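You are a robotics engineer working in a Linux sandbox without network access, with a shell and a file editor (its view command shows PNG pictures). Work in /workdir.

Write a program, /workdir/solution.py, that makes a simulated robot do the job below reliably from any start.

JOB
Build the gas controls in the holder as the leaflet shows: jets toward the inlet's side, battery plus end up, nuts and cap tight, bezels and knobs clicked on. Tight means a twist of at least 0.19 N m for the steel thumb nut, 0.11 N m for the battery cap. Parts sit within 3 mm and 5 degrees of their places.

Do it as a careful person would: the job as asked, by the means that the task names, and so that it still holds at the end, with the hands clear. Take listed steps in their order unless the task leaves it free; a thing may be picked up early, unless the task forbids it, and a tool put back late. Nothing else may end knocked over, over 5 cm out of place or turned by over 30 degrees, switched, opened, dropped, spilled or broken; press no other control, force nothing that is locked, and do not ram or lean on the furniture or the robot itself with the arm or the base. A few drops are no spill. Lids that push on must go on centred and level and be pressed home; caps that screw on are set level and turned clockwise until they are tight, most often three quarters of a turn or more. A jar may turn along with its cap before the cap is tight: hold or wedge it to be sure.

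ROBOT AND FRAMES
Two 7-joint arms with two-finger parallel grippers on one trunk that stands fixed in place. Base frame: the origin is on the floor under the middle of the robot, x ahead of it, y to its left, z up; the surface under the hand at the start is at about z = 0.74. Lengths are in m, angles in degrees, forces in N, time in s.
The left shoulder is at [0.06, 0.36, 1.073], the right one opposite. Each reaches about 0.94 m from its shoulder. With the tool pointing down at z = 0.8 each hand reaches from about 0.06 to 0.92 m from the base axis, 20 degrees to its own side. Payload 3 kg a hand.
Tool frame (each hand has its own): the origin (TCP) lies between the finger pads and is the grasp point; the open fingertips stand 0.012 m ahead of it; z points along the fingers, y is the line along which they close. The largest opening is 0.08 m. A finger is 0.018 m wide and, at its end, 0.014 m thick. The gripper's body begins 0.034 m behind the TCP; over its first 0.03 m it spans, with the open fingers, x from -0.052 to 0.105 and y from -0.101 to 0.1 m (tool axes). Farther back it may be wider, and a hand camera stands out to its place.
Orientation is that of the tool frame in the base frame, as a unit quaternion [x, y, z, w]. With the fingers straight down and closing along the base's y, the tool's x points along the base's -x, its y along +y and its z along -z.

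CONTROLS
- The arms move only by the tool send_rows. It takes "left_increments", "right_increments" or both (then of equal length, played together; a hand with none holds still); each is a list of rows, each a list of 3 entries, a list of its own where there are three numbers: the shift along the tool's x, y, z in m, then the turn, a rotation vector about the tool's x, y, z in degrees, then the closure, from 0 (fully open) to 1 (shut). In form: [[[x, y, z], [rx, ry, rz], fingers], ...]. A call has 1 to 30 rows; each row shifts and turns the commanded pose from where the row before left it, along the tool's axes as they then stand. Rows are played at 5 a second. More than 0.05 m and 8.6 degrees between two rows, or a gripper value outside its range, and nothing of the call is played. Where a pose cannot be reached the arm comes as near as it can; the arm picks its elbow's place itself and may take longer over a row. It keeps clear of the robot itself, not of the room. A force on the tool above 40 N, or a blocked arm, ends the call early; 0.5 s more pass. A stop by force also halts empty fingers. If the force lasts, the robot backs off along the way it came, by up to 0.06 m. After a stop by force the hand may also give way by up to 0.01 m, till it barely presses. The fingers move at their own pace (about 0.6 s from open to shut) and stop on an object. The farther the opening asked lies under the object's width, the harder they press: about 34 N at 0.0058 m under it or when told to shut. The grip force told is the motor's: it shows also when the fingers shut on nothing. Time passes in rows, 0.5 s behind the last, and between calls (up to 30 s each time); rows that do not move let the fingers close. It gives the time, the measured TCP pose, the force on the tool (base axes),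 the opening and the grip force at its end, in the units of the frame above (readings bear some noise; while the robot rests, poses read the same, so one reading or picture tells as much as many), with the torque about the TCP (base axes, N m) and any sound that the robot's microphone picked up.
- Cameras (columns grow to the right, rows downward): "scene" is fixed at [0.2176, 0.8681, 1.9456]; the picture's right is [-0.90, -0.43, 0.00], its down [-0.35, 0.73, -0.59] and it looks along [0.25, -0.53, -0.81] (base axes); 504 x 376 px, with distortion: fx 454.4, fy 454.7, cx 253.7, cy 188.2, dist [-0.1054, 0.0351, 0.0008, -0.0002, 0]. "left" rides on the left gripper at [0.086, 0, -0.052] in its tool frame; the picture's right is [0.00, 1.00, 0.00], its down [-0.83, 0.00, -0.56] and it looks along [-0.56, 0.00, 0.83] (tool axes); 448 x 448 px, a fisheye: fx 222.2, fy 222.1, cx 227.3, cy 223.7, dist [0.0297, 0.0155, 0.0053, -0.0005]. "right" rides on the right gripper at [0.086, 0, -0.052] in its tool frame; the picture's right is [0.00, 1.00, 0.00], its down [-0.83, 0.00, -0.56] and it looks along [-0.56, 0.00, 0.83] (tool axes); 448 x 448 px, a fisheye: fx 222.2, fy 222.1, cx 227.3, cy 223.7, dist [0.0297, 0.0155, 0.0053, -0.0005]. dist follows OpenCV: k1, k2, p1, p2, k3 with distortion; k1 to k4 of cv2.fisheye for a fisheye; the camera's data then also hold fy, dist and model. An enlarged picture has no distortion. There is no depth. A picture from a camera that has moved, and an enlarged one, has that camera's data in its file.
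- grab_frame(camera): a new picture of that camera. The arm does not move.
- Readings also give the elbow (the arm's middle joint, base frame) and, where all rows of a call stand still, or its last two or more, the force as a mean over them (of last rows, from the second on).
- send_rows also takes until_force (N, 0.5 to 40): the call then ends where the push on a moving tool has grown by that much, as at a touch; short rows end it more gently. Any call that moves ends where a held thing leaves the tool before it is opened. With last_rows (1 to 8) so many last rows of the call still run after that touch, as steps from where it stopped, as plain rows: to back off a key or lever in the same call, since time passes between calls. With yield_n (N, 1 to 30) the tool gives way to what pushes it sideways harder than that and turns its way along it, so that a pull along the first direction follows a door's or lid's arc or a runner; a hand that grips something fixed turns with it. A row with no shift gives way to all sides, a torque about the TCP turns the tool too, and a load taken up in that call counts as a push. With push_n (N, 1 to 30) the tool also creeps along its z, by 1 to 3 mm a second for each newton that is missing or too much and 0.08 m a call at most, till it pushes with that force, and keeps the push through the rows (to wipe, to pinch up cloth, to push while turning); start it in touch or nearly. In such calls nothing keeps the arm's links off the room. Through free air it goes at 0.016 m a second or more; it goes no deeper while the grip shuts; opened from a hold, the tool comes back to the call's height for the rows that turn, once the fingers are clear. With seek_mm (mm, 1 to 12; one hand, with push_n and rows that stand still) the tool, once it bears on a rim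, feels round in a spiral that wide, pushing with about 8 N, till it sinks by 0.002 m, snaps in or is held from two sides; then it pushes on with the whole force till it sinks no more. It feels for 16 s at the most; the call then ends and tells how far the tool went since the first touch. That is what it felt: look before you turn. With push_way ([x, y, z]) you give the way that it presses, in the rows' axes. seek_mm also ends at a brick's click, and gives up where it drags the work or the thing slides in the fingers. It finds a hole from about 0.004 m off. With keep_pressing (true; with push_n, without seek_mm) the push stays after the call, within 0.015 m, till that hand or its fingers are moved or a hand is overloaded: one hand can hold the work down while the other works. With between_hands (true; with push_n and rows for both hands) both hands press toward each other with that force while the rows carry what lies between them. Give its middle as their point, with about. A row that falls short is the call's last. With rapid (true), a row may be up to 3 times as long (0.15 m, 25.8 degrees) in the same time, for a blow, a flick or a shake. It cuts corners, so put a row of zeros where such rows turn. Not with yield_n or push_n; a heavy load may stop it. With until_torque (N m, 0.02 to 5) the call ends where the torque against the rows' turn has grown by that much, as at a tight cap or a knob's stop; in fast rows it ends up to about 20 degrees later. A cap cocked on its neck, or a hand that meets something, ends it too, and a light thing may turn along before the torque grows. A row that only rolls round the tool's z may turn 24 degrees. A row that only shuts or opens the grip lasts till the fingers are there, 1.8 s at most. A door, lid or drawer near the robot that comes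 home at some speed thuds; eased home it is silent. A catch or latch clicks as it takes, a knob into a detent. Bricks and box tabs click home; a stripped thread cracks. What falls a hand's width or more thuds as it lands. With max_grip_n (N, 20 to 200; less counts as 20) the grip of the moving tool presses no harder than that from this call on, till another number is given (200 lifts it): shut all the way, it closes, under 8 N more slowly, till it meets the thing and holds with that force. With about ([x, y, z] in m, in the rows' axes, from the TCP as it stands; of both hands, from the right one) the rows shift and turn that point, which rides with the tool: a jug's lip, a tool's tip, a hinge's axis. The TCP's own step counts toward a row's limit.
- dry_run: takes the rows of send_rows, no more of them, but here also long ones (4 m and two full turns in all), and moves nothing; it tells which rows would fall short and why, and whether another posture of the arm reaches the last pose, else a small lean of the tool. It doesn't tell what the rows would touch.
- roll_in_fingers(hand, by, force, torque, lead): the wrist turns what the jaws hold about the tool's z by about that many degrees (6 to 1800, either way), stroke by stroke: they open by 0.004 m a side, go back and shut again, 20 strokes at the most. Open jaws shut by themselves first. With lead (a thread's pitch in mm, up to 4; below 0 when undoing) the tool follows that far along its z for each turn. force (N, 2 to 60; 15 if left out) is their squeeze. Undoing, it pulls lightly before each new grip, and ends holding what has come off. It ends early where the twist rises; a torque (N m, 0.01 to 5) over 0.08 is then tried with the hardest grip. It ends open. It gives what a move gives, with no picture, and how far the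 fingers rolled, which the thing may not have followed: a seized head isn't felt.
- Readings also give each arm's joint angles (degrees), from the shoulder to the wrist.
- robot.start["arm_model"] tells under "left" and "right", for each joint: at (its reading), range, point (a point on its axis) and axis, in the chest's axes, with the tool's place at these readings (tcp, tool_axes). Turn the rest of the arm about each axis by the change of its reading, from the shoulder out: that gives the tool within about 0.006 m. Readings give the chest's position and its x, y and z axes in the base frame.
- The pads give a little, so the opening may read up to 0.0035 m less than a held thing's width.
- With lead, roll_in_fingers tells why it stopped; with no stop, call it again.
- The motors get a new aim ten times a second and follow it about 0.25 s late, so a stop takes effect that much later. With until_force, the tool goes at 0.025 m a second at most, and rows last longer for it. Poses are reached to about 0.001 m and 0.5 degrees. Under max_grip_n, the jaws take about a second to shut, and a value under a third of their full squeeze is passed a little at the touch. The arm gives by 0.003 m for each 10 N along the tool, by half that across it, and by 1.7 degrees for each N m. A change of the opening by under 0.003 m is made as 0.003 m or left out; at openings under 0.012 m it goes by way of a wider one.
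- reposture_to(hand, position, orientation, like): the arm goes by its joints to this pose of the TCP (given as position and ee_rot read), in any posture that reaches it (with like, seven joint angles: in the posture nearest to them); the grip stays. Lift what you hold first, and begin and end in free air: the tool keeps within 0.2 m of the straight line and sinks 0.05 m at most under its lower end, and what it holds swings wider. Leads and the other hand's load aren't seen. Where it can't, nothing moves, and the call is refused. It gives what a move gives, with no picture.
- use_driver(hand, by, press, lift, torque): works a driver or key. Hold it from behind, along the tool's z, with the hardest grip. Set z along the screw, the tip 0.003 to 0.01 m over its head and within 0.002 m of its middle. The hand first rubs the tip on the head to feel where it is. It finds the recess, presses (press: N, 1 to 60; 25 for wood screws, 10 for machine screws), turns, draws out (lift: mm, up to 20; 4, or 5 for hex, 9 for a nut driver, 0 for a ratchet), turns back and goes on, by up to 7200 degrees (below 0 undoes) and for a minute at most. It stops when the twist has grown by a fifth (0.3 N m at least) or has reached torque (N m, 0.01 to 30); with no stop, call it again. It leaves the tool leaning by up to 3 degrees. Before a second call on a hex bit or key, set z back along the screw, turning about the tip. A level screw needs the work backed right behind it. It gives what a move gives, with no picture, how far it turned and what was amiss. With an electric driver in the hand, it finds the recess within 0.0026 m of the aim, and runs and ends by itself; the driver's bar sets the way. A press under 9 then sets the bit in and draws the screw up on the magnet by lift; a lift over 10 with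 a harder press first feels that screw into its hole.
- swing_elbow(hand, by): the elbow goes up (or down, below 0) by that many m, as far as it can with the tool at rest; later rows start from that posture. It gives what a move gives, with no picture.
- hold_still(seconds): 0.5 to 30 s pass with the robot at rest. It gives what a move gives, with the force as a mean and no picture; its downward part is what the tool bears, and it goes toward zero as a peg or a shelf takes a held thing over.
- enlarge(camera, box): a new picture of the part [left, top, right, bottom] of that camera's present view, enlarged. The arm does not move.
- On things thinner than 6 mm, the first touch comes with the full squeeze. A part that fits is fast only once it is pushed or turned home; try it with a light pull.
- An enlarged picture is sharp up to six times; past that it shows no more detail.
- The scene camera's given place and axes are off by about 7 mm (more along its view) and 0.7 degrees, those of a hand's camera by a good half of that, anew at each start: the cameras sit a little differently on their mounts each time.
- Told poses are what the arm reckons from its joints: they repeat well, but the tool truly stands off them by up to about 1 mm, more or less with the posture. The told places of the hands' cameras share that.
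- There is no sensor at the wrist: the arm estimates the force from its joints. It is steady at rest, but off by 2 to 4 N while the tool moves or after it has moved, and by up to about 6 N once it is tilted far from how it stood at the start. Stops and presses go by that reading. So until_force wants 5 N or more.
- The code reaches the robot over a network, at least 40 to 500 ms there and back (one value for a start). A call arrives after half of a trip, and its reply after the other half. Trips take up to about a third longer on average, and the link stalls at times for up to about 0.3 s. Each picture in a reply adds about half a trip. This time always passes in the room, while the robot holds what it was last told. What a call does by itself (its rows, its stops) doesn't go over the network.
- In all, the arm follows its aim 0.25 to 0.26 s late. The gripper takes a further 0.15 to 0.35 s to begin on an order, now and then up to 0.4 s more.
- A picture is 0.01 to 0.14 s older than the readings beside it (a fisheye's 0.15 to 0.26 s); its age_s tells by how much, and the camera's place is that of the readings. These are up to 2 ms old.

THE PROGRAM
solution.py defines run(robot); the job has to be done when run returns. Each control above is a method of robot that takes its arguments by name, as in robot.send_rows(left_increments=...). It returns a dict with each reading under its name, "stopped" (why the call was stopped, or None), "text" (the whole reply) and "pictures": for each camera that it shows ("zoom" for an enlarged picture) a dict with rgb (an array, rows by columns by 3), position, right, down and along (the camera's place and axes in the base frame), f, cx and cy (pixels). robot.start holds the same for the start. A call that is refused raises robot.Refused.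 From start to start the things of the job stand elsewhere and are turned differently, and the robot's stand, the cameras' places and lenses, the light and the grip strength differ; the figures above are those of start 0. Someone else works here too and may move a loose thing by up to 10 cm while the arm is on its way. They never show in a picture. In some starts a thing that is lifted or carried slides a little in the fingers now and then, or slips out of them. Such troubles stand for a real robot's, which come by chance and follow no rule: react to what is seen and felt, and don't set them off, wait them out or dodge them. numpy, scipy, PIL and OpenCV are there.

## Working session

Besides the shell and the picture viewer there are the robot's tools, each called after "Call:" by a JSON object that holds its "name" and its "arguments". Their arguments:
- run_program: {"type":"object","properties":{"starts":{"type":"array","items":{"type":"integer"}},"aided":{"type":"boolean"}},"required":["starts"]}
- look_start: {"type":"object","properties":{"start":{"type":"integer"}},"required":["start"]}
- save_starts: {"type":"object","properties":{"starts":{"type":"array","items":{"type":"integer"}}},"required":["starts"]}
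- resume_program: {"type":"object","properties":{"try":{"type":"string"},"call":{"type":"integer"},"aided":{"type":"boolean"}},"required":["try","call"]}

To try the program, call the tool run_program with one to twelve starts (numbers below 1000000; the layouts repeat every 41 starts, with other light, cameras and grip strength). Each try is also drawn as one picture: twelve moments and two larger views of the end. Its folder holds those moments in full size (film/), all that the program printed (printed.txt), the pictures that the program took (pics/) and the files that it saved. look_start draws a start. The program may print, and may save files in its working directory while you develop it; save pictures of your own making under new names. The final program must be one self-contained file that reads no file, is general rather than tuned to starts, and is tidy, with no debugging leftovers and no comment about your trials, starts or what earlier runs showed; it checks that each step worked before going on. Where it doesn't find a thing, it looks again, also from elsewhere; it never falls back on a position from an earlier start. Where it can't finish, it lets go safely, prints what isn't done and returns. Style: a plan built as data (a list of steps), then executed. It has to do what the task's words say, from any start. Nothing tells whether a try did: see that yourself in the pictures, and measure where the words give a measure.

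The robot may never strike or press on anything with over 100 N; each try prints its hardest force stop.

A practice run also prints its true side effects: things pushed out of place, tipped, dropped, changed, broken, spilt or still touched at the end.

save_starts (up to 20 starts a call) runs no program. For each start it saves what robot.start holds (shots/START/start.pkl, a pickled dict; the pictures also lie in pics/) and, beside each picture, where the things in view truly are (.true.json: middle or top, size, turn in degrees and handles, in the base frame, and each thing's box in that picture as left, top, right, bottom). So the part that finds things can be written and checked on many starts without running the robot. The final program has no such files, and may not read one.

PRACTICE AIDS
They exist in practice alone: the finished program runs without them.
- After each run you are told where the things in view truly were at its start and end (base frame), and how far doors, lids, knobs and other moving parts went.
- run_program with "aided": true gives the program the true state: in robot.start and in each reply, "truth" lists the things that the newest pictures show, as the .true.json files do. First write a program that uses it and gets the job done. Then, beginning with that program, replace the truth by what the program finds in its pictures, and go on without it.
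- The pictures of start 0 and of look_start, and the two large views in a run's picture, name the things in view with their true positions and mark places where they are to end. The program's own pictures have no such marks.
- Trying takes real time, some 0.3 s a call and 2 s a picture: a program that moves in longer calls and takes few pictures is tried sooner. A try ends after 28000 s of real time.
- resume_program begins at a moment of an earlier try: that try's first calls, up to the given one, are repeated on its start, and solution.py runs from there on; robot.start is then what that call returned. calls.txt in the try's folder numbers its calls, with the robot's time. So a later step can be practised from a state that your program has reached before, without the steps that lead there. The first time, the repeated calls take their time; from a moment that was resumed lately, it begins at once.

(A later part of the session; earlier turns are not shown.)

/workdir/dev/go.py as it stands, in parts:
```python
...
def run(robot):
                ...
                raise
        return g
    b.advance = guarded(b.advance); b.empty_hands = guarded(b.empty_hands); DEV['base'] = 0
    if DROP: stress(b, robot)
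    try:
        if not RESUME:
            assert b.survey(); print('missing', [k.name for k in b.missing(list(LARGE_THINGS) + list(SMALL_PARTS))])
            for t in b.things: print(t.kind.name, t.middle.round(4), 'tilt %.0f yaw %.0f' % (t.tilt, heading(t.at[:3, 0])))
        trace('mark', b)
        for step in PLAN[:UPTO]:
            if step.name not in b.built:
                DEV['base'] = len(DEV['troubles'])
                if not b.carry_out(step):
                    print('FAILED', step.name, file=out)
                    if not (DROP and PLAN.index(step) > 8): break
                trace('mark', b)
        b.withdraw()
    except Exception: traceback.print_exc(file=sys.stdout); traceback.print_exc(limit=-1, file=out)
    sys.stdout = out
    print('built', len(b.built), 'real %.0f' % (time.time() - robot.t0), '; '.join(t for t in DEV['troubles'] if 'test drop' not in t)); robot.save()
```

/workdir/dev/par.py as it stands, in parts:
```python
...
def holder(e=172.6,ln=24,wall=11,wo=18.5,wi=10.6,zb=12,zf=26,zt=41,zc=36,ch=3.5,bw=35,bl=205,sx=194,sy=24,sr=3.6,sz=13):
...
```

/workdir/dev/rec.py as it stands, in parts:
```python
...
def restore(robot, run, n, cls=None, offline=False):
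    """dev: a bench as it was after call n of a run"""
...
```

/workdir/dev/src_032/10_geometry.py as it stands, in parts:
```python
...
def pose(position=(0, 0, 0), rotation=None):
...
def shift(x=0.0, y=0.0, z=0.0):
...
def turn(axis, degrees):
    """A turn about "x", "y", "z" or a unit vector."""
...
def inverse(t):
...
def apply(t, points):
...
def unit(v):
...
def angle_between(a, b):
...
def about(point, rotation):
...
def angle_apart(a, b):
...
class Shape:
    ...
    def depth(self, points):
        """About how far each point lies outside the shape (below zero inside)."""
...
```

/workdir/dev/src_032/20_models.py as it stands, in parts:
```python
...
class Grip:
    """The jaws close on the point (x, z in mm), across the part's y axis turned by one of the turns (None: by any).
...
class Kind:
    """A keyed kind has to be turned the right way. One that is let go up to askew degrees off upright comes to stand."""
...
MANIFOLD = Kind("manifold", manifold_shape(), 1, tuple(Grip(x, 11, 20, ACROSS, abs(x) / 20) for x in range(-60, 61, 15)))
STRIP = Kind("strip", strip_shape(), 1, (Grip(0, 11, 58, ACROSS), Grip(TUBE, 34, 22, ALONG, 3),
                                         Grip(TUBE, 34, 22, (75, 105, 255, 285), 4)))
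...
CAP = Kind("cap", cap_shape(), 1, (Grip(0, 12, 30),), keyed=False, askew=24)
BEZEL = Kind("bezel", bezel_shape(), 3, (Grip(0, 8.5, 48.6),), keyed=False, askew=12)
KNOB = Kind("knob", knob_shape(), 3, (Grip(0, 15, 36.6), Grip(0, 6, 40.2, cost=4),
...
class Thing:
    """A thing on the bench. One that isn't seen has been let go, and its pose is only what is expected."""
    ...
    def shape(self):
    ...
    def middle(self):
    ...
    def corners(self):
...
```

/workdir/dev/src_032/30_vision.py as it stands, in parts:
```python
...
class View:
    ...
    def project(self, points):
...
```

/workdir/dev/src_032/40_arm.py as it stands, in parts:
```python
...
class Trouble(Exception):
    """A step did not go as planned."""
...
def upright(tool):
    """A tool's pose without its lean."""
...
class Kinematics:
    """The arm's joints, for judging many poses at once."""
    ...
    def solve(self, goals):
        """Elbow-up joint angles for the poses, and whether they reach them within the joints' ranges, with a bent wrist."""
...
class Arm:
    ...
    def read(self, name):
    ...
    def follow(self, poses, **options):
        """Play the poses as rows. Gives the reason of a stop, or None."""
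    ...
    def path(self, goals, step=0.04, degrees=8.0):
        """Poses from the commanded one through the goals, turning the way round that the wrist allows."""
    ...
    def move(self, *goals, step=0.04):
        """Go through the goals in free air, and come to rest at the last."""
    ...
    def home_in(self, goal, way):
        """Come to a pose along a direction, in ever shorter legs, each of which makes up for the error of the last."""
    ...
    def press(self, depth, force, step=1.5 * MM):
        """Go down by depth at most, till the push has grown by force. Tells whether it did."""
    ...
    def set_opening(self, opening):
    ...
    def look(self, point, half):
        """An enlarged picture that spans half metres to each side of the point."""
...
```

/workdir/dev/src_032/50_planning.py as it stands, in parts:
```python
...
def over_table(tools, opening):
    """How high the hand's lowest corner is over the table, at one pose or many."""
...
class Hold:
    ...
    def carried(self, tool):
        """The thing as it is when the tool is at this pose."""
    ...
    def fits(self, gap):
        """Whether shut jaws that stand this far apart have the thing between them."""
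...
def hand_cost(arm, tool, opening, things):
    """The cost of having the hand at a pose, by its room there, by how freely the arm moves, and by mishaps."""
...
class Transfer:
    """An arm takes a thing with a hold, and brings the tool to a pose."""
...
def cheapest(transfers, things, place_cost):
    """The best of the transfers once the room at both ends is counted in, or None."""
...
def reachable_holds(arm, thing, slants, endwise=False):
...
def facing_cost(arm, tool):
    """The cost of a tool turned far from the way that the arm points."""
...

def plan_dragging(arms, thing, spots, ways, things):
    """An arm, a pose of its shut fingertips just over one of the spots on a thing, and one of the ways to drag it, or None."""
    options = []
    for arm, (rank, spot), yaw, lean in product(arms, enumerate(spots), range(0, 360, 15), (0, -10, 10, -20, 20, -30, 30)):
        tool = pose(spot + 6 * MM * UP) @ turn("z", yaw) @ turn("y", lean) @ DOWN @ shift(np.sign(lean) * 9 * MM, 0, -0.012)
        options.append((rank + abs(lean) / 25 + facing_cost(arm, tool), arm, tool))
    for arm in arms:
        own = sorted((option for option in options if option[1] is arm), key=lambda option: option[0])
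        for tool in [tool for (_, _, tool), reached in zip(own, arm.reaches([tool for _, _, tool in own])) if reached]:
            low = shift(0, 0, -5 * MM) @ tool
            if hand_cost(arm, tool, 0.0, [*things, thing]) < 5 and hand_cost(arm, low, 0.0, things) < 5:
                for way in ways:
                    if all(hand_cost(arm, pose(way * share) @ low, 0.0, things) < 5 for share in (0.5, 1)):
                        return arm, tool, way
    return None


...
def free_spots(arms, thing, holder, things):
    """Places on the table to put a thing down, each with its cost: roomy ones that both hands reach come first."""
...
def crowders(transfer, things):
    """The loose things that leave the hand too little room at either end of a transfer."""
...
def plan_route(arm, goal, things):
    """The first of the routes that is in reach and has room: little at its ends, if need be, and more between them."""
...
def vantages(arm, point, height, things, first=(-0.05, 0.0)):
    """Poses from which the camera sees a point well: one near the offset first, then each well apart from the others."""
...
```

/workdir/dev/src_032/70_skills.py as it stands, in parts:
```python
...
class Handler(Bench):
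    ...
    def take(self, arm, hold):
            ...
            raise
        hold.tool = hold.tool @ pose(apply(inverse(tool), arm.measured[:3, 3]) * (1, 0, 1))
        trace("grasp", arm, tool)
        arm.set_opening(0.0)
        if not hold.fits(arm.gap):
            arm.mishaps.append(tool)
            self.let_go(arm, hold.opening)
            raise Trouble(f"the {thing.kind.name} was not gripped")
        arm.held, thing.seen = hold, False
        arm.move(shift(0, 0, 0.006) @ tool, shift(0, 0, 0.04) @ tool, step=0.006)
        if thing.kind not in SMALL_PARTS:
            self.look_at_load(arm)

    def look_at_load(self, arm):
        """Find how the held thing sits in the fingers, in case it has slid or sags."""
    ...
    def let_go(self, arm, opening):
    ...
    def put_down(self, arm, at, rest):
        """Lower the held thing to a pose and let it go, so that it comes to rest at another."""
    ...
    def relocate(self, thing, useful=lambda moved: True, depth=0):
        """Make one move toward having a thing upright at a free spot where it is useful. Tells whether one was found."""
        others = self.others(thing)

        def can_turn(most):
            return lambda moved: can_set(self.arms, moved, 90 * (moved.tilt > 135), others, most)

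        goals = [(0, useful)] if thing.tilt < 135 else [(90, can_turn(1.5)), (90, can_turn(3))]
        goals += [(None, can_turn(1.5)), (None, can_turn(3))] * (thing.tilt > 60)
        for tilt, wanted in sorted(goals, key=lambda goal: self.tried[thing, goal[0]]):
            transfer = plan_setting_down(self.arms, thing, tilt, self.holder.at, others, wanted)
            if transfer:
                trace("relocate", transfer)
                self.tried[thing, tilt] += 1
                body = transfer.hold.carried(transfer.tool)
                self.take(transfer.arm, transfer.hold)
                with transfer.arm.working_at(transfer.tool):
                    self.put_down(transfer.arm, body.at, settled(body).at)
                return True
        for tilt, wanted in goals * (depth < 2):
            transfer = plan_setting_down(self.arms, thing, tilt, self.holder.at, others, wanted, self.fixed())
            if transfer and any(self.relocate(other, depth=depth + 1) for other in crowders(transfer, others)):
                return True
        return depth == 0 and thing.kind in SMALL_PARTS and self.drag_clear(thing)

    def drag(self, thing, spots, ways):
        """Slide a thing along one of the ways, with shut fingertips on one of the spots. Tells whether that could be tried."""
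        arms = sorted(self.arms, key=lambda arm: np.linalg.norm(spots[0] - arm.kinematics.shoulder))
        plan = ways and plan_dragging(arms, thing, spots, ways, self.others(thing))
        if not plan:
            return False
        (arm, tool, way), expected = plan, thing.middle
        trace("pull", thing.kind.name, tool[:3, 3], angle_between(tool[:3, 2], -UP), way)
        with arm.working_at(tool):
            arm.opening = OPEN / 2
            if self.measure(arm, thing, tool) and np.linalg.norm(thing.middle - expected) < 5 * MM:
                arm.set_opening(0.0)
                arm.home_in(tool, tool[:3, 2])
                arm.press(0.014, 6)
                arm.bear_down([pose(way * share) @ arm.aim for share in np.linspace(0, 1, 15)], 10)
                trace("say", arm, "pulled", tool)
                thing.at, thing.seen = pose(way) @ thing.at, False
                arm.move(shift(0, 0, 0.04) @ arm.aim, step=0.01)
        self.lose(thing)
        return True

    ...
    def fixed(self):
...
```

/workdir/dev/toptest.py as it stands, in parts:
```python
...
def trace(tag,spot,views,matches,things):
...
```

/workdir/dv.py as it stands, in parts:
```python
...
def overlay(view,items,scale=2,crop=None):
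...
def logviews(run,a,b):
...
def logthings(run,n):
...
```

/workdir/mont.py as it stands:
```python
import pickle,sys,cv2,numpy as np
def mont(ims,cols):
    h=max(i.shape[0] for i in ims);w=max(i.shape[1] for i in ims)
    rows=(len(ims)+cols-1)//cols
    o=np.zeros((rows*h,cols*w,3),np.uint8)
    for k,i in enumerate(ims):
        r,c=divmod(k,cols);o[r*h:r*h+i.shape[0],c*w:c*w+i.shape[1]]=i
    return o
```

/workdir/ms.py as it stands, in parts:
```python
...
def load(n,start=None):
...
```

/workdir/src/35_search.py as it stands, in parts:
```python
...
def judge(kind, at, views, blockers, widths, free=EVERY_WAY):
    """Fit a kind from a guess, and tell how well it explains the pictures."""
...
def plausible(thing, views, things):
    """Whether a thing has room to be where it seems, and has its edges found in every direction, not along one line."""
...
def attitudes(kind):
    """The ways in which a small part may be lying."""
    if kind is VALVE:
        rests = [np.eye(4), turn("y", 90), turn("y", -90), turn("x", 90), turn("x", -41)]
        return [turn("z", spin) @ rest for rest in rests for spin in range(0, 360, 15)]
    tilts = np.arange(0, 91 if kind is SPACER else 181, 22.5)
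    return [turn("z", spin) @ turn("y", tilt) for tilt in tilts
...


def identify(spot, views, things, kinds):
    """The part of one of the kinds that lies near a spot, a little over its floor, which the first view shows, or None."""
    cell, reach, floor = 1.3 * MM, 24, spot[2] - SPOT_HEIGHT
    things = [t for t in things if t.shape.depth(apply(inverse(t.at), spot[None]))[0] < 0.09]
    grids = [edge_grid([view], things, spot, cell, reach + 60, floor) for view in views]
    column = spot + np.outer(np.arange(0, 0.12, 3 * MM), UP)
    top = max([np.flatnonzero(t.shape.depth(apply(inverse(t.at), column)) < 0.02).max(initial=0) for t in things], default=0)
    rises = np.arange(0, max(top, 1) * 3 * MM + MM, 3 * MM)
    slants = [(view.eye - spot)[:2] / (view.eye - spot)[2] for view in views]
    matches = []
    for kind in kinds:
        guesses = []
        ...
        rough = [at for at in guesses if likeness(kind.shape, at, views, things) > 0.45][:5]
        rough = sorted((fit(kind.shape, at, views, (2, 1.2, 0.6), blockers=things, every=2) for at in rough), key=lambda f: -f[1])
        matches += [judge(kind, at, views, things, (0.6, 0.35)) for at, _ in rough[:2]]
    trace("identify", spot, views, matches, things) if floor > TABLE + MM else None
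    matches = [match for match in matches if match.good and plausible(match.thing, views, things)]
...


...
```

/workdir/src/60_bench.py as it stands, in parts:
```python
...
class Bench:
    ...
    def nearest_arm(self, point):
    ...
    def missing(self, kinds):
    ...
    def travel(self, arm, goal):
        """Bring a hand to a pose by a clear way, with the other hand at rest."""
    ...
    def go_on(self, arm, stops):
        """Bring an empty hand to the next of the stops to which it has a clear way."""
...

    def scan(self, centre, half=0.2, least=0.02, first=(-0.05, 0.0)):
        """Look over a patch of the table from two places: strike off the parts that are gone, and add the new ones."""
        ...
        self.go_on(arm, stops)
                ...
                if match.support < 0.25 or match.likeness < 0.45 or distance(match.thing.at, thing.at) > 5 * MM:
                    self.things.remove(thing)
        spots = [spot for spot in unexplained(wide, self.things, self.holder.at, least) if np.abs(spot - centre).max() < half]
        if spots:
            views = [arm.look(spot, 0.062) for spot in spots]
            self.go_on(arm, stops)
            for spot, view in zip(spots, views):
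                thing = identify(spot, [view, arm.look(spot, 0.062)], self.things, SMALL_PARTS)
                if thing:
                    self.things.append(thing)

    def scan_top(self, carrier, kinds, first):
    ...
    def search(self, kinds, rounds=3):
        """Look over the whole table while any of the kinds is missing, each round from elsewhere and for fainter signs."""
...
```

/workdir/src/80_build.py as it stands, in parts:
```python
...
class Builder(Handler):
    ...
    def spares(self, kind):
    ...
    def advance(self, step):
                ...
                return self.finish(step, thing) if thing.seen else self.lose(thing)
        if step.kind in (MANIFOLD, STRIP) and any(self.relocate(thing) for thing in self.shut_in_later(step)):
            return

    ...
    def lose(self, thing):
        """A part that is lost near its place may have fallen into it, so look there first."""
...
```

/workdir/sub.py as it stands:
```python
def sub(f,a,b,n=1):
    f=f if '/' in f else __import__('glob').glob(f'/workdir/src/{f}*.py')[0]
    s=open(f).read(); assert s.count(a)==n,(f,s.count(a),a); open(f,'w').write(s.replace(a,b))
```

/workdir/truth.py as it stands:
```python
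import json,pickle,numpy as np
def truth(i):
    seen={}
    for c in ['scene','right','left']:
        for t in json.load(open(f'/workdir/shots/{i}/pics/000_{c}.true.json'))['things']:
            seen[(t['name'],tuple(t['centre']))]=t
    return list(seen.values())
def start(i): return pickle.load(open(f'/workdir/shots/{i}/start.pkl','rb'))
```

```bash
cd /workdir; cat > /tmp/e2.py <<'EOF'
from sub import sub
sub('50','''def plan_dragging(arms''','''def plan_taking(arms, thing, slant, things):
    """A transfer that just takes a thing with this slant, or None."""
    transfers = [Transfer(arm, hold, thing.at @ hold.tool, hold.cost + facing_cost(arm, thing.at @ hold.tool))
                 for arm in arms for hold in reachable_holds(arm, thing, (slant,))]
    return cheapest(transfers, things, lambda _: 0.0)


def meeting(arm, roll):
    """The pose in which a hand faces the other one, rolled by some degrees."""
    return pose((0.56, 0, 1.0)) @ turn("x", -90 * np.sign(arm.kinematics.shoulder[1])) @ turn("z", roll) @ DOWN


def plan_dragging(arms''')
sub('70','''        for tilt, wanted in goals * (depth < 2):''','''        if thing.tilt > 135 and self.turn_over(thing):
            return True
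        for tilt, wanted in goals * (depth < 2):''')
sub('70','''    def drag(self, thing, spots, ways):''','''    def turn_over(self, thing):
        """Set a part that is upside down upright by passing it from hand to hand. Tells whether that could be tried."""
        others = self.others(thing)
        first, spots = plan_taking(self.arms, thing, 180, others), free_spots(self.arms, thing, self.holder.at, others)
        if not (first and spots):
            return False
        giver, taker, rest = first.arm, next(arm for arm in self.arms if arm is not first.arm), pose(spots[0][1])
        second = plan_taking([taker], Thing(thing.kind, rest), 0, others)
        if not second:
            return False
        trace("relocate", first)
        self.take(giver, first.hold)
        self.travel(giver, meeting(giver, 0))
        self.look_at_load(giver)
        camera_up = meeting(taker, 90 * np.sign(taker.kinematics.shoulder[1]))
        tool = pose((first.hold.carried(giver.measured).at @ second.hold.tool)[:3, 3], camera_up[:3, :3])
        taker.opening = OPEN
        taker.move(*plan_route(taker, tool @ shift(0, 0, -2 * BACK_OFF), others))
        with suppress(Blocked):
            taker.home_in(tool, tool[:3, 2])
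            trace("say", taker, "meet", tool)
            taker.set_opening(0.0)
        if not second.hold.fits(taker.gap):
            self.let_go(taker, OPEN)
            raise Trouble(f"the {thing.kind.name} was not passed over")
        thing.at, second.hold.thing, taker.held = rest, thing, second.hold
        self.let_go(giver, OPEN)
        self.put_down(taker, rest, rest)
        return True

    def drag(self, thing, spots, ways):''')
sub('20','''(Grip(0, 8.5, 48.6),), keyed=False, askew=12)''','''(Grip(0, 8.5, 48.6),), keyed=False, askew=30)''')
EOF
./py /tmp/e2.py
cat > /tmp/t3.py <<'EOF'
from dv import *
import time
run='031_start16'; st=pickle.load(open(f'runs/{run}/states.pkl','rb')); n=sorted(st)[-3]
rec,bn=restore(None,run,n,Builder,True)
for arm in bn.arms:
    s=np.sign(arm.kinematics.shoulder[1])
    for roll in (0,90*s,-90*s):
        t=meeting(arm,roll); q,ok=arm.kinematics.solve([t,t@shift(0,0,-0.09)]); print(arm.hand,roll,t[:3,0].round(1),ok,np.degrees(q).round().tolist())
    arm.aim=arm.rest; arm.reply=dict(arm.reply); arm.reply[arm.hand+'_joint angles']=np.degrees(arm.kinematics.solve([arm.rest])[0][0])
    for roll in (0,90*s):
        try: print(len(plan_route(arm,meeting(arm,roll)@shift(0,0,-0.09),bn.things)))
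        except Trouble as t: print(t)
th=Thing(BEZEL,pose((0.47,0.1,TABLE+0.014))@turn('x',180))
t=plan_taking(bn.arms,th,180,bn.things); print(t.cost,t.hold.tool[:3,3])
t=plan_taking(bn.arms,Thing(BEZEL,pose((0.47,0.1,TABLE))),0,bn.things); print(t.cost,t.hold.tool[:3,3])
EOF
./py /tmp/t3.py
```

```text
left 0 [-1. -0. -0.] [ True  True] [[19.0, 21.0, -0.0, 124.0, 106.0, 79.0, -56.0], [8.0, 18.0, -0.0, 129.0, 97.0, 86.0, -57.0]]
left 90.0 [-0. -0.  1.] [False False] [[16.0, 51.0, -0.0, 98.0, -76.0, -82.0, -150.0], [7.0, 48.0, 0.0, 104.0, -84.0, -87.0, -152.0]]
left -90.0 [-0. -0. -1.] [False False] [[16.0, 51.0, -0.0, 98.0, -76.0, -82.0, 30.0], [7.0, 48.0, 0.0, 104.0, -84.0, -87.0, 28.0]]
3
no clear way for the left hand
right 0 [-1.  0. -0.] [ True  True] [[19.0, 21.0, -0.0, 124.0, 106.0, 79.0, -56.0], [8.0, 18.0, -0.0, 129.0, 97.0, 86.0, -57.0]]
right -90.0 [-0.  0.  1.] [False False] [[16.0, 51.0, -0.0, 98.0, -76.0, -82.0, -150.0], [7.0, 48.0, 0.0, 104.0, -84.0, -87.0, -152.0]]
right 90.0 [-0.  0. -1.] [False False] [[16.0, 50.0, -0.0, 98.0, -76.0, -82.0, 30.0], [7.0, 48.0, 0.0, 104.0, -84.0, -87.0, 28.0]]
3
no clear way for the right hand
4.575761106040555 [ 0.      0.     -0.0015]
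2.450761106040554 [0.     0.     0.0165]
```

```bash
cd /workdir; cat > /tmp/e3.py <<'EOF'
from sub import sub
sub('40','''        q[:, 6] = q[:, 0] - self.side * np.arctan2(-goals[:, 1, 1], goals[:, 0, 1]) - self.side * np.pi / 2
''','''        q[:, 4] = 1.4 * self.side * np.cross(unit(out * (1, 1, 0)), goals[:, :3, 2])[:, 2]
        twist = np.arctan2(-goals[:, 1, 0] - goals[:, 0, 1], goals[:, 1, 1] - goals[:, 0, 0])
        q[:, 6] = q[:, 0] + self.side * twist - 0.7 * q[:, 4]
''')
EOF
cat > /tmp/t4.py <<'EOF'
from dv import *
rng=np.random.default_rng(0); s=start(0); out=[]
P=[pose((rng.uniform(.3,.9),rng.uniform(-.6,.6),rng.uniform(.75,1.1)))@turn('z',rng.uniform(0,360))@turn('y',rng.uniform(-56,56))@turn('x',rng.uniform(-20,20))@DOWN for _ in range(3000)]
for h in HANDS: out.append(Kinematics(s,h).solve(P))
if os.path.exists('/tmp/ik.pkl'):
    for (q,ok),(q0,ok0) in zip(out,pickle.load(open('/tmp/ik.pkl','rb'))): print(ok.sum(),ok0.sum(),(ok&~ok0).sum(),(ok0&~ok).sum(),np.degrees(np.abs(q-q0)[ok&ok0].max(0)).round(1))
else: pickle.dump(out,open('/tmp/ik.pkl','wb'))
EOF
rm -f /tmp/ik.pkl; ./py /tmp/t4.py; ./py /tmp/e3.py; ./py /tmp/t4.py; ./py /tmp/t3.py
```

```text
1406 1397 9 0 [0. 0. 0. 0. 0. 0. 0.]
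1348 1339 9 0 [0. 0. 0. 0. 0. 0. 0.]
left 0 [-1. -0. -0.] [ True  True] [[19.0, 21.0, 0.0, 124.0, 106.0, 79.0, -56.0], [8.0, 18.0, 0.0, 129.0, 97.0, 86.0, -57.0]]
left 90.0 [-0. -0.  1.] [ True  True] [[19.0, 21.0, 0.0, 124.0, 106.0, 79.0, 34.0], [8.0, 18.0, -0.0, 129.0, 97.0, 86.0, 33.0]]
left -90.0 [-0. -0. -1.] [ True  True] [[19.0, 21.0, 0.0, 124.0, 106.0, 79.0, -146.0], [8.0, 18.0, -0.0, 129.0, 97.0, 86.0, -147.0]]
3
3
right 0 [-1.  0. -0.] [ True  True] [[19.0, 21.0, 0.0, 124.0, 106.0, 79.0, -56.0], [8.0, 18.0, 0.0, 129.0, 97.0, 86.0, -57.0]]
right -90.0 [-0.  0.  1.] [ True  True] [[19.0, 21.0, 0.0, 124.0, 106.0, 79.0, 34.0], [8.0, 18.0, -0.0, 129.0, 97.0, 86.0, 33.0]]
right 90.0 [-0.  0. -1.] [ True  True] [[19.0, 21.0, 0.0, 124.0, 106.0, 79.0, -146.0], [8.0, 18.0, -0.0, 129.0, 97.0, 86.0, -147.0]]
3
3
4.575761106040555 [ 0.      0.     -0.0015]
2.450761106040554 [0.     0.     0.0165]
```

```bash
cd /workdir; cat > dev/slips.py <<'EOF'
from dv import *
import re
for f in sorted(sum([glob.glob(f'runs/{p}_*/full.txt') for p in sys.argv[1:]],[])):
    run=f.split('/')[1]; L=open(f).read().split('\n')
    if not os.path.exists(f'runs/{run}/log.pkl'): continue
    log=pickle.load(open(f'runs/{run}/log.pkl','rb')); st=pickle.load(open(f'runs/{run}/states.pkl','rb'))
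    if not st: continue
    H=st[min(st)]['things'][0][1]; out=[]
    for n,(name,k,r) in enumerate(log):
        if 'left the tool' in (r.get('stopped') or ''):
            h=[x for x in HANDS if x+'_increments' in k or k.get('hand')==x][0]
            last=[x for x in L if x.startswith('==') and int(x.split()[1])<n][-1]; kind=last.split()[3]
            g=[int(x.split()[0]) for x in L if ' grasp ' in x and int(x.split()[0])<n][-1]
            nxt=[x for x in L if x.startswith('==') and x.split()[3]==kind and int(x.split()[1])>n][:1]
            m=re.search(r'from \[(.*?)\] tilt (\d+)',nxt[0]) if nxt else None
            out.append(f"{kind} dt{r['t']-log[g+1][2]['t']:.0f} z{(r[h+'_position'][2]-TABLE)*1000:.0f} "+(f"t{m[2]}" if m else 'NONE'))
    if out: print(run[1:3]+run[9:], '; '.join(out))
EOF
./py dev/slips.py 027 028 031 032
```

```text
2714 spacer dt8 z134 t89; battery dt9 z142 t91; knob dt2 z58 t0; knob dt5 z120 t177
2727 knob dt6 z160 t90; knob dt6 z128 t91
2811 valve dt5 z155 t0; valve dt5 z123 t89; spacer dt5 z127 t88; strip dt8 z157 t0
2816 valve dt15 z137 t0; knob dt5 z126 t0
283 valve dt4 z157 t41; spacer dt5 z128 t91; nut dt2 z42 t0
284 valve dt4 z190 t0; strip dt7 z175 t0; bezel dt2 z55 t0
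286 valve dt4 z123 t90; valve dt7 z79 t0; nut dt5 z163 t180
287 bezel dt6 z158 NONE
3116 bezel dt7 z155 t0
3119 valve dt8 z145 t0; bezel dt7 z158 NONE
3125 nut dt4 z121 t0
317 nut dt2 z56 t0
3219 spacer dt5 z131 t89
3220 manifold dt2 z57 t0; strip dt2 z66 t0; strip dt6 z162 t0; nut dt2 z43 t0
```

```bash
cd /workdir; cat > /tmp/t5.py <<'EOF'
from dv import *
for s in (23,27,56):
    run=f'032_start{s}'; log=pickle.load(open(f'runs/{run}/log.pkl','rb')); st=pickle.load(open(f'runs/{run}/states.pkl','rb')); H=st[min(st)]['things'][0][1]
    L=open(f'runs/{run}/full.txt').read().split('\n'); print(run,[l[:90] for l in L if 'DROP' in l], len(log), 'holder',H[:3,3])
    T=[t for _,_,r in log for t in (r.get('truth') or []) if 'manifold' in t['name']]
    print(T[-1] if T else None)
    print([round(float(r['left_wrist_force'][2]),1) for _,_,r in log[125:150] if 'left_wrist_force' in r])
EOF
./py /tmp/t5.py; grep -h -A3 "fit manifold" runs/031_start1[6-9]/full.txt | cut -c1-150 | head -4; grep -h "entry" runs/031_start*/full.txt | awk '$2=="entry"' | grep "gap 0.0[12][09]" | cut -c1-110 | head
```

```text
032_start23 ['192 DROP manifold [ 1. -0. 85.]'] 276 holder [ 0.5393 -0.0639  0.7389]
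{'name': 'gas manifold', 'centre': [0.626, -0.068, 0.752], 'size': [0.344, 0.044, 0.068], 'yaw': -92.0, 'tilt': 90, 'foot_top_z': [0.716, 0.787]}
[-0.5, -0.4, 0.7, 0.2, 0.0, 0.0, 0.0, 0.1, 0.1, 0.2, 1.2, 1.4, 1.5, 1.4, 1.5, 1.5, 1.1, -0.1, 0.5]
032_start27 ['185 DROP manifold [-36. -69. 122.]'] 279 holder [0.6875 0.0878 0.7389]
{'name': 'gas manifold', 'centre': [0.59, 0.181, 0.749], 'size': [0.344, 0.044, 0.068], 'yaw': 20.0, 'tilt': 112, 'foot_top_z': [0.711, 0.787]}
[1.8, 1.6, 1.5, -0.9, -1.3, -0.2, 1.2, 0.6, -1.4, -1.4, -1.5, -1.1, 0.4, -0.6, -0.6, -0.4, 0.2, 0.1, 0.0, -0.1]
032_start56 ['146 DROP manifold [ -24. -109.  121.]'] 235 holder [0.589  0.0363 0.7391]
{'name': 'gas manifold', 'centre': [0.458, 0.078, 0.777], 'size': [0.344, 0.044, 0.068], 'yaw': 66.0, 'tilt': 12, 'foot_top_z': [0.735, 0.818]}
[1.9, 0.0, 1.9, 0.5, 1.1, 1.0, 1.5, 1.6, 1.4, 1.4, 1.9, 2.7, 2.6, 1.5, 1.0]
== 161 fit manifold left cost 1.9 from [0.752 0.073 0.775] tilt 0 hold [ 0.   0.  16.5] slant 0 yaw -89 lean 0 -> [0.64  0.087 0.785] yaw -90 lean 0
169 aim [ 0.06 -0.69 -0.59] mm [0.   0.   0.11] deg sup 0.61
173 measure manifold [0.7513 0.0729 0.7742] tilt 0.4 sup 0.64 like 1.00 [-0.15 -0.44 -0.33] mm [-0.37  0.01 -0.11] deg
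177 grasp left err [ 0.1  -0.82  0.04] mm [-0.    0.16 -0.01] deg
188 entry at [ 0.02 -0.84 17.8 ] F [ 2.5  0.  -2.1] T [ 0.05  0.4  -0.06] gap 0.0199 []
564 entry at [ 0.06 -0.44 11.17] F [ 1.2 -1.3  0.5] T [ 0.11 -0.04  0.02] gap 0.0297 []
169 entry at [-0.12 -0.07 17.66] F [ 0.2  1.  -2.6] T [-0.07 -0.07 -0.04] gap 0.0198 []
494 entry at [-0.03  0.5  10.54] F [ 0.5 -1.3  1. ] T [ 0.1  -0.01 -0.28] gap 0.0291 []
226 entry at [ 0.11  0.1  17.25] F [-2.1 -1.2 -3.5] T [ 0.1  -0.29  0.22] gap 0.0198 []
594 entry at [ 0.35 -0.14 10.99] F [-2.6  0.4  1.9] T [ 0.07 -0.23  0.01] gap 0.0295 []
143 entry at [-0.79 -0.08 17.29] F [ 1.1 -0.7 -4.7] T [ 0.02  0.23 -0.03] gap 0.0199 []
537 entry at [ 0.61 -0.07 10.22] F [-0.2 -0.3 -0.1] T [0.01 0.03 0.03] gap 0.0291 []
180 entry at [-0.5  -0.05 17.69] F [-3.1 -0.7 -2.2] T [ 0.02 -0.16  0.17] gap 0.0198 []
631 entry at [ 0.28 -0.74  9.78] F [-2.9  0.6  0. ] T [-0.18 -0.17  0.14] gap 0.0293 []
```

```bash
cd /workdir; cat > /tmp/e5.py <<'EOF'
from sub import sub
sub('35','''    """The ways in which a small part may be lying."""
''','''    """The ways in which a part may be lying."""
    if kind in (MANIFOLD, STRIP):
        return [turn("z", spin) @ turn("y", pitch) @ turn("x", roll) for spin in range(0, 360, 3) for pitch in (-10, -5, 0, 5, 10)
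                for roll in ((0, 90, -112) if kind is MANIFOLD else (0, -20, 20))]
''')
sub('35','''def identify(spot, views, things, kinds):
    """The part of one of the kinds that lies near a spot, a little over its floor, which the first view shows, or None."""
    cell, reach, floor = 1.3 * MM, 24, spot[2] - SPOT_HEIGHT
    things = [t for t in things if t.shape.depth(apply(inverse(t.at), spot[None]))[0] < 0.09]
''','''def identify(spot, views, things, kinds, size=1):
    """The part of one of the kinds that lies near a spot, a little over its floor, which the first view shows, or None.

    size tells how many times wider and coarser than for a small part the search is.
    """
    cell, reach, floor, stride = 1.3 * MM * size, 24, spot[2] - SPOT_HEIGHT, 3 * MM * size
    things = [t for t in things if t.shape.depth(apply(inverse(t.at), spot[None]))[0] < 0.09 * size]
''')
sub('35','''    column = spot + np.outer(np.arange(0, 0.12, 3 * MM), UP)
    top = max([np.flatnonzero(t.shape.depth(apply(inverse(t.at), column)) < 0.02).max(initial=0) for t in things], default=0)
    rises = np.arange(0, max(top, 1) * 3 * MM + MM, 3 * MM)
''','''    column = spot + np.outer(np.arange(0, 0.12, stride), UP)
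    tops = [np.flatnonzero(t.shape.depth(apply(inverse(t.at), column)) < 0.02 * size).max(initial=0) for t in things]
    rises = np.arange(max([1, *tops]) + 1) * stride
''')
sub('35','''        rough = sorted((fit(kind.shape, at, views, (2, 1.2, 0.6), blockers=things, every=2) for at in rough), key=lambda f: -f[1])
        matches += [judge(kind, at, views, things, (0.6, 0.35)) for at, _ in rough[:2]]
''','''        rough = [fit(kind.shape, at, views, np.multiply((2, 1.2, 0.6), size), blockers=things, every=2) for at in rough]
        rough.sort(key=lambda found: -found[1])
        matches += [judge(kind, at, views, things, np.multiply((0.6, 0.35), size)) for at, _ in rough[:2]]
''')
sub('35','''if floor > TABLE + MM else None''','''if floor > TABLE + MM or size > 1 else None''')
EOF
./py /tmp/e5.py; cat > dev/longtest.py <<'EOF'
from dv import *
import dv,time,re
ims=[]
def tr(tag,spot,views,matches,things):
    for m in matches: print('   ',m.thing.kind.name,m.thing.middle.round(3),'tilt %.0f sup %.2f like %.2f'%(m.thing.tilt,m.support,m.likeness),plausible(m.thing,views,things))
    tr.m=matches
vars(dv)['trace']=tr
for run,n0,hand in (('032_start23',192,(1,0)),('032_start27',185,(-36,-69)),('032_start56',146,(-24,-109))):
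    st=pickle.load(open(f'runs/{run}/states.pkl','rb')); things=[t for t in logthings(run,max(k for k in st if k<n0)) if t.kind is not MANIFOLD]
    spot=apply(things[0].at,(hand[0]*MM,hand[1]*MM,0))*(1,1,0)+(TABLE+SPOT_HEIGHT)*UP
    vs=[v for v in logviews(run,n0,n0+90) if v.f<600]
    vs.sort(key=lambda v:np.linalg.norm(v.project(spot)-224)); a=vs[0]; b=next(v for v in vs if np.linalg.norm(v.eye-a.eye)>0.12)
    t0=time.time(); th=identify(spot,[a,b],things,[MANIFOLD],3); print(run,a.n,b.n,th and (th.middle,th.tilt),time.time()-t0)
    th=th or (tr.m and tr.m[0].thing)
    ims+=[overlay(v,[(th.shape,th.at)] if th else [],1) for v in (a,b)]
cv2.imwrite('v/a.png',mont(ims,4))
EOF
./py dev/longtest.py
```

```text
    manifold [ 0.626 -0.07   0.775] tilt 89 sup 0.57 like 0.78 True
    manifold [ 0.626 -0.068  0.776] tilt 88 sup 0.52 like 0.75 True
032_start23 196 207 (array([ 0.6256, -0.0705,  0.7751]), 89.2634945379457) 10.203996658325195
    manifold [0.59  0.181 0.748] tilt 113 sup 0.53 like 1.00 True
    manifold [0.59  0.181 0.748] tilt 113 sup 0.53 like 1.00 True
032_start27 196 265 (array([0.59  , 0.1815, 0.7475]), 112.78061305435766) 12.514315843582153
    manifold [0.46  0.078 0.776] tilt 12 sup 0.63 like 0.95 True
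    manifold [0.507 0.093 0.772] tilt 79 sup 0.51 like 0.72 False
032_start56 157 220 (array([0.4595, 0.0781, 0.7765]), 11.549212457262493) 13.26042890548706
```

View /workdir/v/a.png

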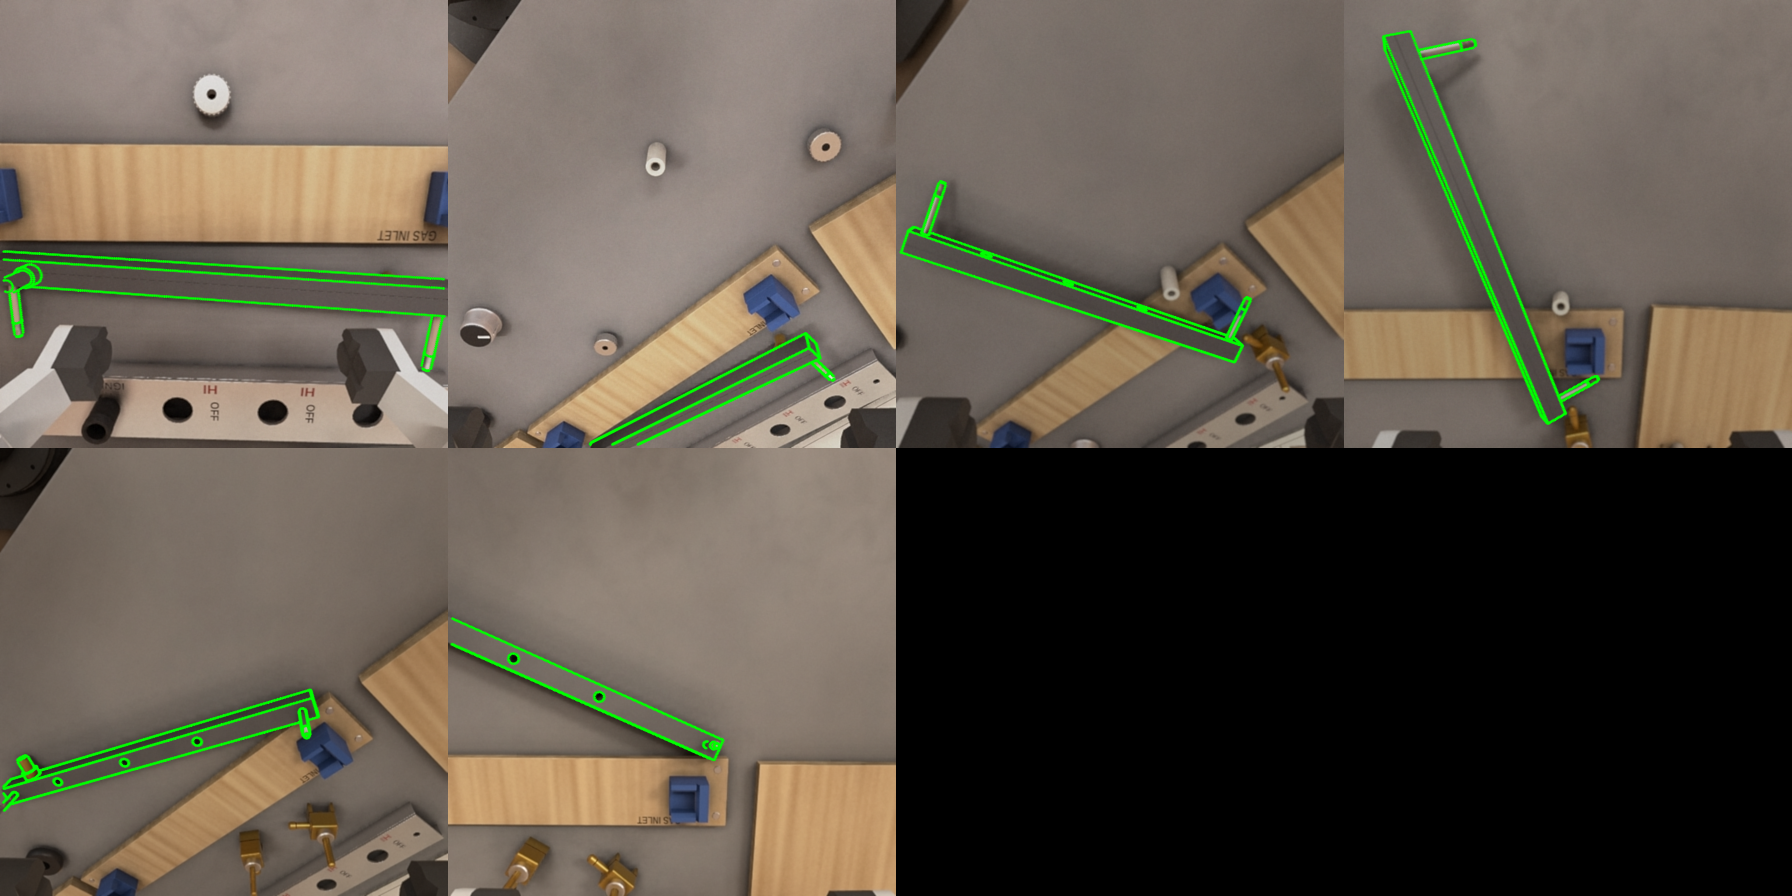

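```bash
cd /workdir; cat > /tmp/e6.py <<'EOF'
from sub import sub
sub('35','(0, 90, -112) if','(0, 90, -90, -112) if')
sub('20','''STRIP = Kind("strip"''','''BY_A_STUD = Kind("manifold", MANIFOLD.shape, 1, tuple(Grip(x, z, 6, ALONG) for x in STUDS for z in (42, 54)))
STRIP = Kind("strip"''')
sub('50','''def meeting(arm, roll):''','''def rolling(bar, degrees):
    """The motion that lifts a manifold a little and rolls it about its length toward upright."""
    return shift(0, 0, 6 * MM) @ about(apply(bar.at, 0.01 * UP), turn(bar.at[:3, 0], -np.sign(bar.at[2, 1]) * degrees))


def plan_rolling(arms, bar, things):
    """A transfer that takes a fallen manifold by a stud and rolls it so far that it comes to stand, or None."""
    transfers = []
    for arm in arms:
        for hold, short in product(reachable_holds(arm, Thing(BY_A_STUD, bar.at), np.arange(-150, 151, 5.0)), (0, 14, 28)):
            hold.thing, tool = bar, rolling(bar, bar.tilt - short) @ bar.at @ hold.tool
            lean = angle_between(tool[:3, 2], -UP)
            if lean < MOST_LEAN and over_table(tool, 0.02) > 0.008:
                transfers.append(Transfer(arm, hold, tool, hold.cost + facing_cost(arm, tool) + lean / 25 + short / 10))
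    return cheapest(transfers, things, lambda t: hand_cost(t.arm, t.tool, 0.02, things) + hand_cost(
        t.arm, rolling(bar, bar.tilt / 2) @ bar.at @ t.hold.tool, 0.006, things))


def meeting(arm, roll):''')
sub('70','''        self.things.remove(thing)
        if thing.kind in SMALL_PARTS:
            with suppress(Trouble):
                self.scan(thing.middle * (1, 1, 0) + TABLE * UP, 0.17, 0.014)
        self.search([thing.kind], rounds=1)

    def take(self, arm, hold):
''','''        self.things.remove(thing)
        spot, fell = thing.middle * (1, 1, 0) + TABLE * UP, thing.corners[:, 2].max() > TABLE + thing.shape.high[2] + 6 * MM
        with suppress(Trouble):
            if thing.kind in SMALL_PARTS or (fell or thing.tilt > 10) and self.find_fallen(thing.kind, spot):
                self.scan(spot, 0.17, 0.014)
        self.search([thing.kind], rounds=1)

    def grip(self, arm, hold):
        """Find a thing exactly, and shut the jaws on it."""
''')
sub('70','''        arm.held, thing.seen = hold, False
        arm.move(shift(0, 0, 0.006) @ tool, shift(0, 0, 0.04) @ tool, step=0.006)
        if thing.kind not in SMALL_PARTS:
''','''        thing.seen = False
        return tool

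    def take(self, arm, hold):
        tool = self.grip(arm, hold)
        arm.held = hold
        arm.move(shift(0, 0, 0.006) @ tool, shift(0, 0, 0.04) @ tool, step=0.006)
        if hold.thing.kind not in SMALL_PARTS:
''')
sub('70','''    def drag(self, thing, spots, ways):''','''    def roll_upright(self, bar):
        """Make one move toward having a fallen manifold stand again. Tells whether one was found."""
        transfer = plan_rolling(self.arms, bar, self.others(bar))
        if not transfer:
            transfer = plan_rolling(self.arms, bar, self.fixed())
            return bool(transfer) and any(self.relocate(other) for other in crowders(transfer, self.others(bar)))
        trace("relocate", transfer)
        arm, by = transfer.arm, angle_apart(bar.at @ transfer.hold.tool, transfer.tool)
        tool = self.grip(arm, transfer.hold)
        if not arm.follow([rolling(bar, angle) @ tool for angle in np.linspace(0, by, 28)]):
            trace("say", arm, "rolled", tool)
            arm.press(0.04, 6)
        trace("say", arm, "down", tool)
        self.let_go(arm, 0.02)
        self.lose(bar)
        return True

    def drag(self, thing, spots, ways):''')
sub('60','''    def scan(self, centre''','''    def find_fallen(self, kind, centre):
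        """Look round a spot for a long part that may lie on its side or on other things. Tells whether it was found."""
        arm, views = self.nearest_arm(centre), []
        stops = vantages(arm, centre, 0.4, self.things)
        for _ in range(4):
            self.go_on(arm, stops)
            views.append(arm.look(centre, 0.25))
            thing = len(views) > 1 and identify(centre + SPOT_HEIGHT * UP, views[-2:], self.things, [kind], size=3)
            if thing:
                self.things.append(thing)
                return True
        return False

    def scan(self, centre''')
sub('80','''        if step.kind in (MANIFOLD, STRIP) and any(''','''        if step.kind is MANIFOLD and spares[0].tilt > 45 and self.roll_upright(spares[0]):
            return
        if step.kind in (MANIFOLD, STRIP) and any(''')
EOF
./py /tmp/e6.py; cat >> dev/longtest.py <<'EOF'
EOF
sed -i 's/^    th=th or (tr.m/    if th and th.tilt>45:\n        rec,bn=restore(None,run,max(k for k in st if k<n0),Builder,True); t0=time.time(); t=plan_rolling(bn.arms,th,things); print("plan",t and (t.arm.hand,t.cost,t.hold.tool[:3,3],t.hold.slant,angle_apart(th.at@t.hold.tool,t.tool),t.hold.carried(t.tool).tilt),time.time()-t0, bool(plan_rolling(bn.arms,th,[x for x in things if not x.loose])))\n    th=th or (tr.m/' dev/longtest.py; ./py dev/longtest.py
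```

```text
    manifold [ 0.626 -0.069  0.751] tilt 89 sup 0.60 like 0.95 True
    manifold [ 0.626 -0.069  0.751] tilt 89 sup 0.60 like 0.95 True
032_start23 196 207 (array([ 0.6259, -0.0687,  0.7511]), 89.3172148978066) 14.672604084014893
plan ('left', np.float64(6.131770264413099), array([-0.16 ,  0.   ,  0.054]), np.float64(-55.0), 61.3172148978066, 28.2958514860501) 1.8192169666290283 True
    manifold [0.59  0.181 0.748] tilt 113 sup 0.53 like 1.00 True
    manifold [0.59  0.181 0.748] tilt 113 sup 0.53 like 1.00 True
032_start27 196 265 (array([0.59  , 0.1815, 0.7475]), 112.78690345950652) 17.217066049575806
plan ('right', np.float64(7.443283404562767), array([-0.16  , -0.0028,  0.0408]), np.float64(-65.0), 98.78690345950652, 14.106595276556511) 0.6616294384002686 True
    manifold [0.46  0.078 0.776] tilt 12 sup 0.63 like 0.95 True
    manifold [0.516 0.102 0.749] tilt 79 sup 0.51 like 0.91 False
032_start56 157 220 (array([0.4595, 0.0781, 0.7765]), 11.549212457262493) 14.807956218719482
```

```bash
cd /workdir; cat > dev/exp.py <<'EOF'


def topple(b, way):
    bar = b.spares(MANIFOLD)[0]; transfers = []
    def motion(a): return shift(0, 0, 6 * MM + (0.022 * abs(a) / 85 if way < 0 else 0)) @ about(apply(bar.at, 0.01 * UP), turn(bar.at[:3, 0], way * a))
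    for arm in b.arms:
        for hold in reachable_holds(arm, Thing(BY_A_STUD, bar.at), np.arange(-55, 56, 5.0)):
            hold.thing, tool = bar, motion(80) @ bar.at @ hold.tool
            if angle_between(tool[:3, 2], -UP) < 56 and over_table(tool, 0.02) > 0.002 and (way > 0 or hold.tool[0, 3] < 0): transfers.append(Transfer(arm, hold, tool, hold.cost))
    t = cheapest(transfers, b.others(bar), lambda t: hand_cost(t.arm, t.tool, 0.02, b.others(bar)))
    trace('relocate', t); tool = b.grip(t.arm, t.hold)
    print('topple', t.arm.follow([motion(a) @ tool for a in np.linspace(0, 80, 28)]))
    b.let_go(t.arm, 0.02); bar.at = motion(80) @ bar.at; b.lose(bar)


def perch(b, kind, carrier, place):
    for thing in sorted(b.spares(kind), key=lambda t: t.tilt):
        t = plan_taking(b.arms, thing, 0, b.others(thing))
        if t:
            at = carrier.at @ pose(np.array(place) * MM); at = pose(at[:3, 3], thing.at[:3, :3])
            trace('relocate', t); b.take(t.arm, t.hold); b.put_down(t.arm, at, at); print('PERCHED', kind.name, thing.middle)
            if thing in b.things: b.lose(thing)
            print('missing', [k.name for k in b.missing(SMALL_PARTS)], [t.middle for t in b.spares(kind)])
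            return


def experiment(b, robot):
    if is_start(robot, 8, 14):
        print('FLIP', any(flip_down(b, t) for t in b.spares(BEZEL) if t.tilt < 10))
        for t in b.spares(BEZEL):
            if t.tilt > 135: print('FLIP BACK', b.relocate(t), [round(t.tilt) for t in b.spares(BEZEL)])
    if is_start(robot, 17, 21): topple(b, 1)
    if is_start(robot, 25, 28): topple(b, -1)
    if is_start(robot, 22): perch(b, NUT, b.spares(STRIP)[0], (10, 5, 20.6))
    if is_start(robot, 7): perch(b, BEZEL, b.spares(STRIP)[0], (-60, 0, 20.6))
EOF
cat > /tmp/e7.py <<'EOF'
s=open('dev/go.py').read()
s=s.replace("        trace('mark', b)\n        for step in PLAN[:UPTO]:","""        trace('mark', b)
        if MORE == 2 and not RESUME:
            try: experiment(b, robot)
            except Trouble as t: print('EXPERIMENT TROUBLE', t); traceback.print_exc(file=sys.stdout)
        for step in PLAN[:UPTO]:""")
open('dev/go.py','w').write(s)
s=open('mkgo').read().replace('dev/go.py','dev/exp.py dev/go.py'); open('mkgo','w').write(s)
EOF
./py /tmp/e7.py; ./mkgo None 1 2
```

```text
2507 solution.py
```

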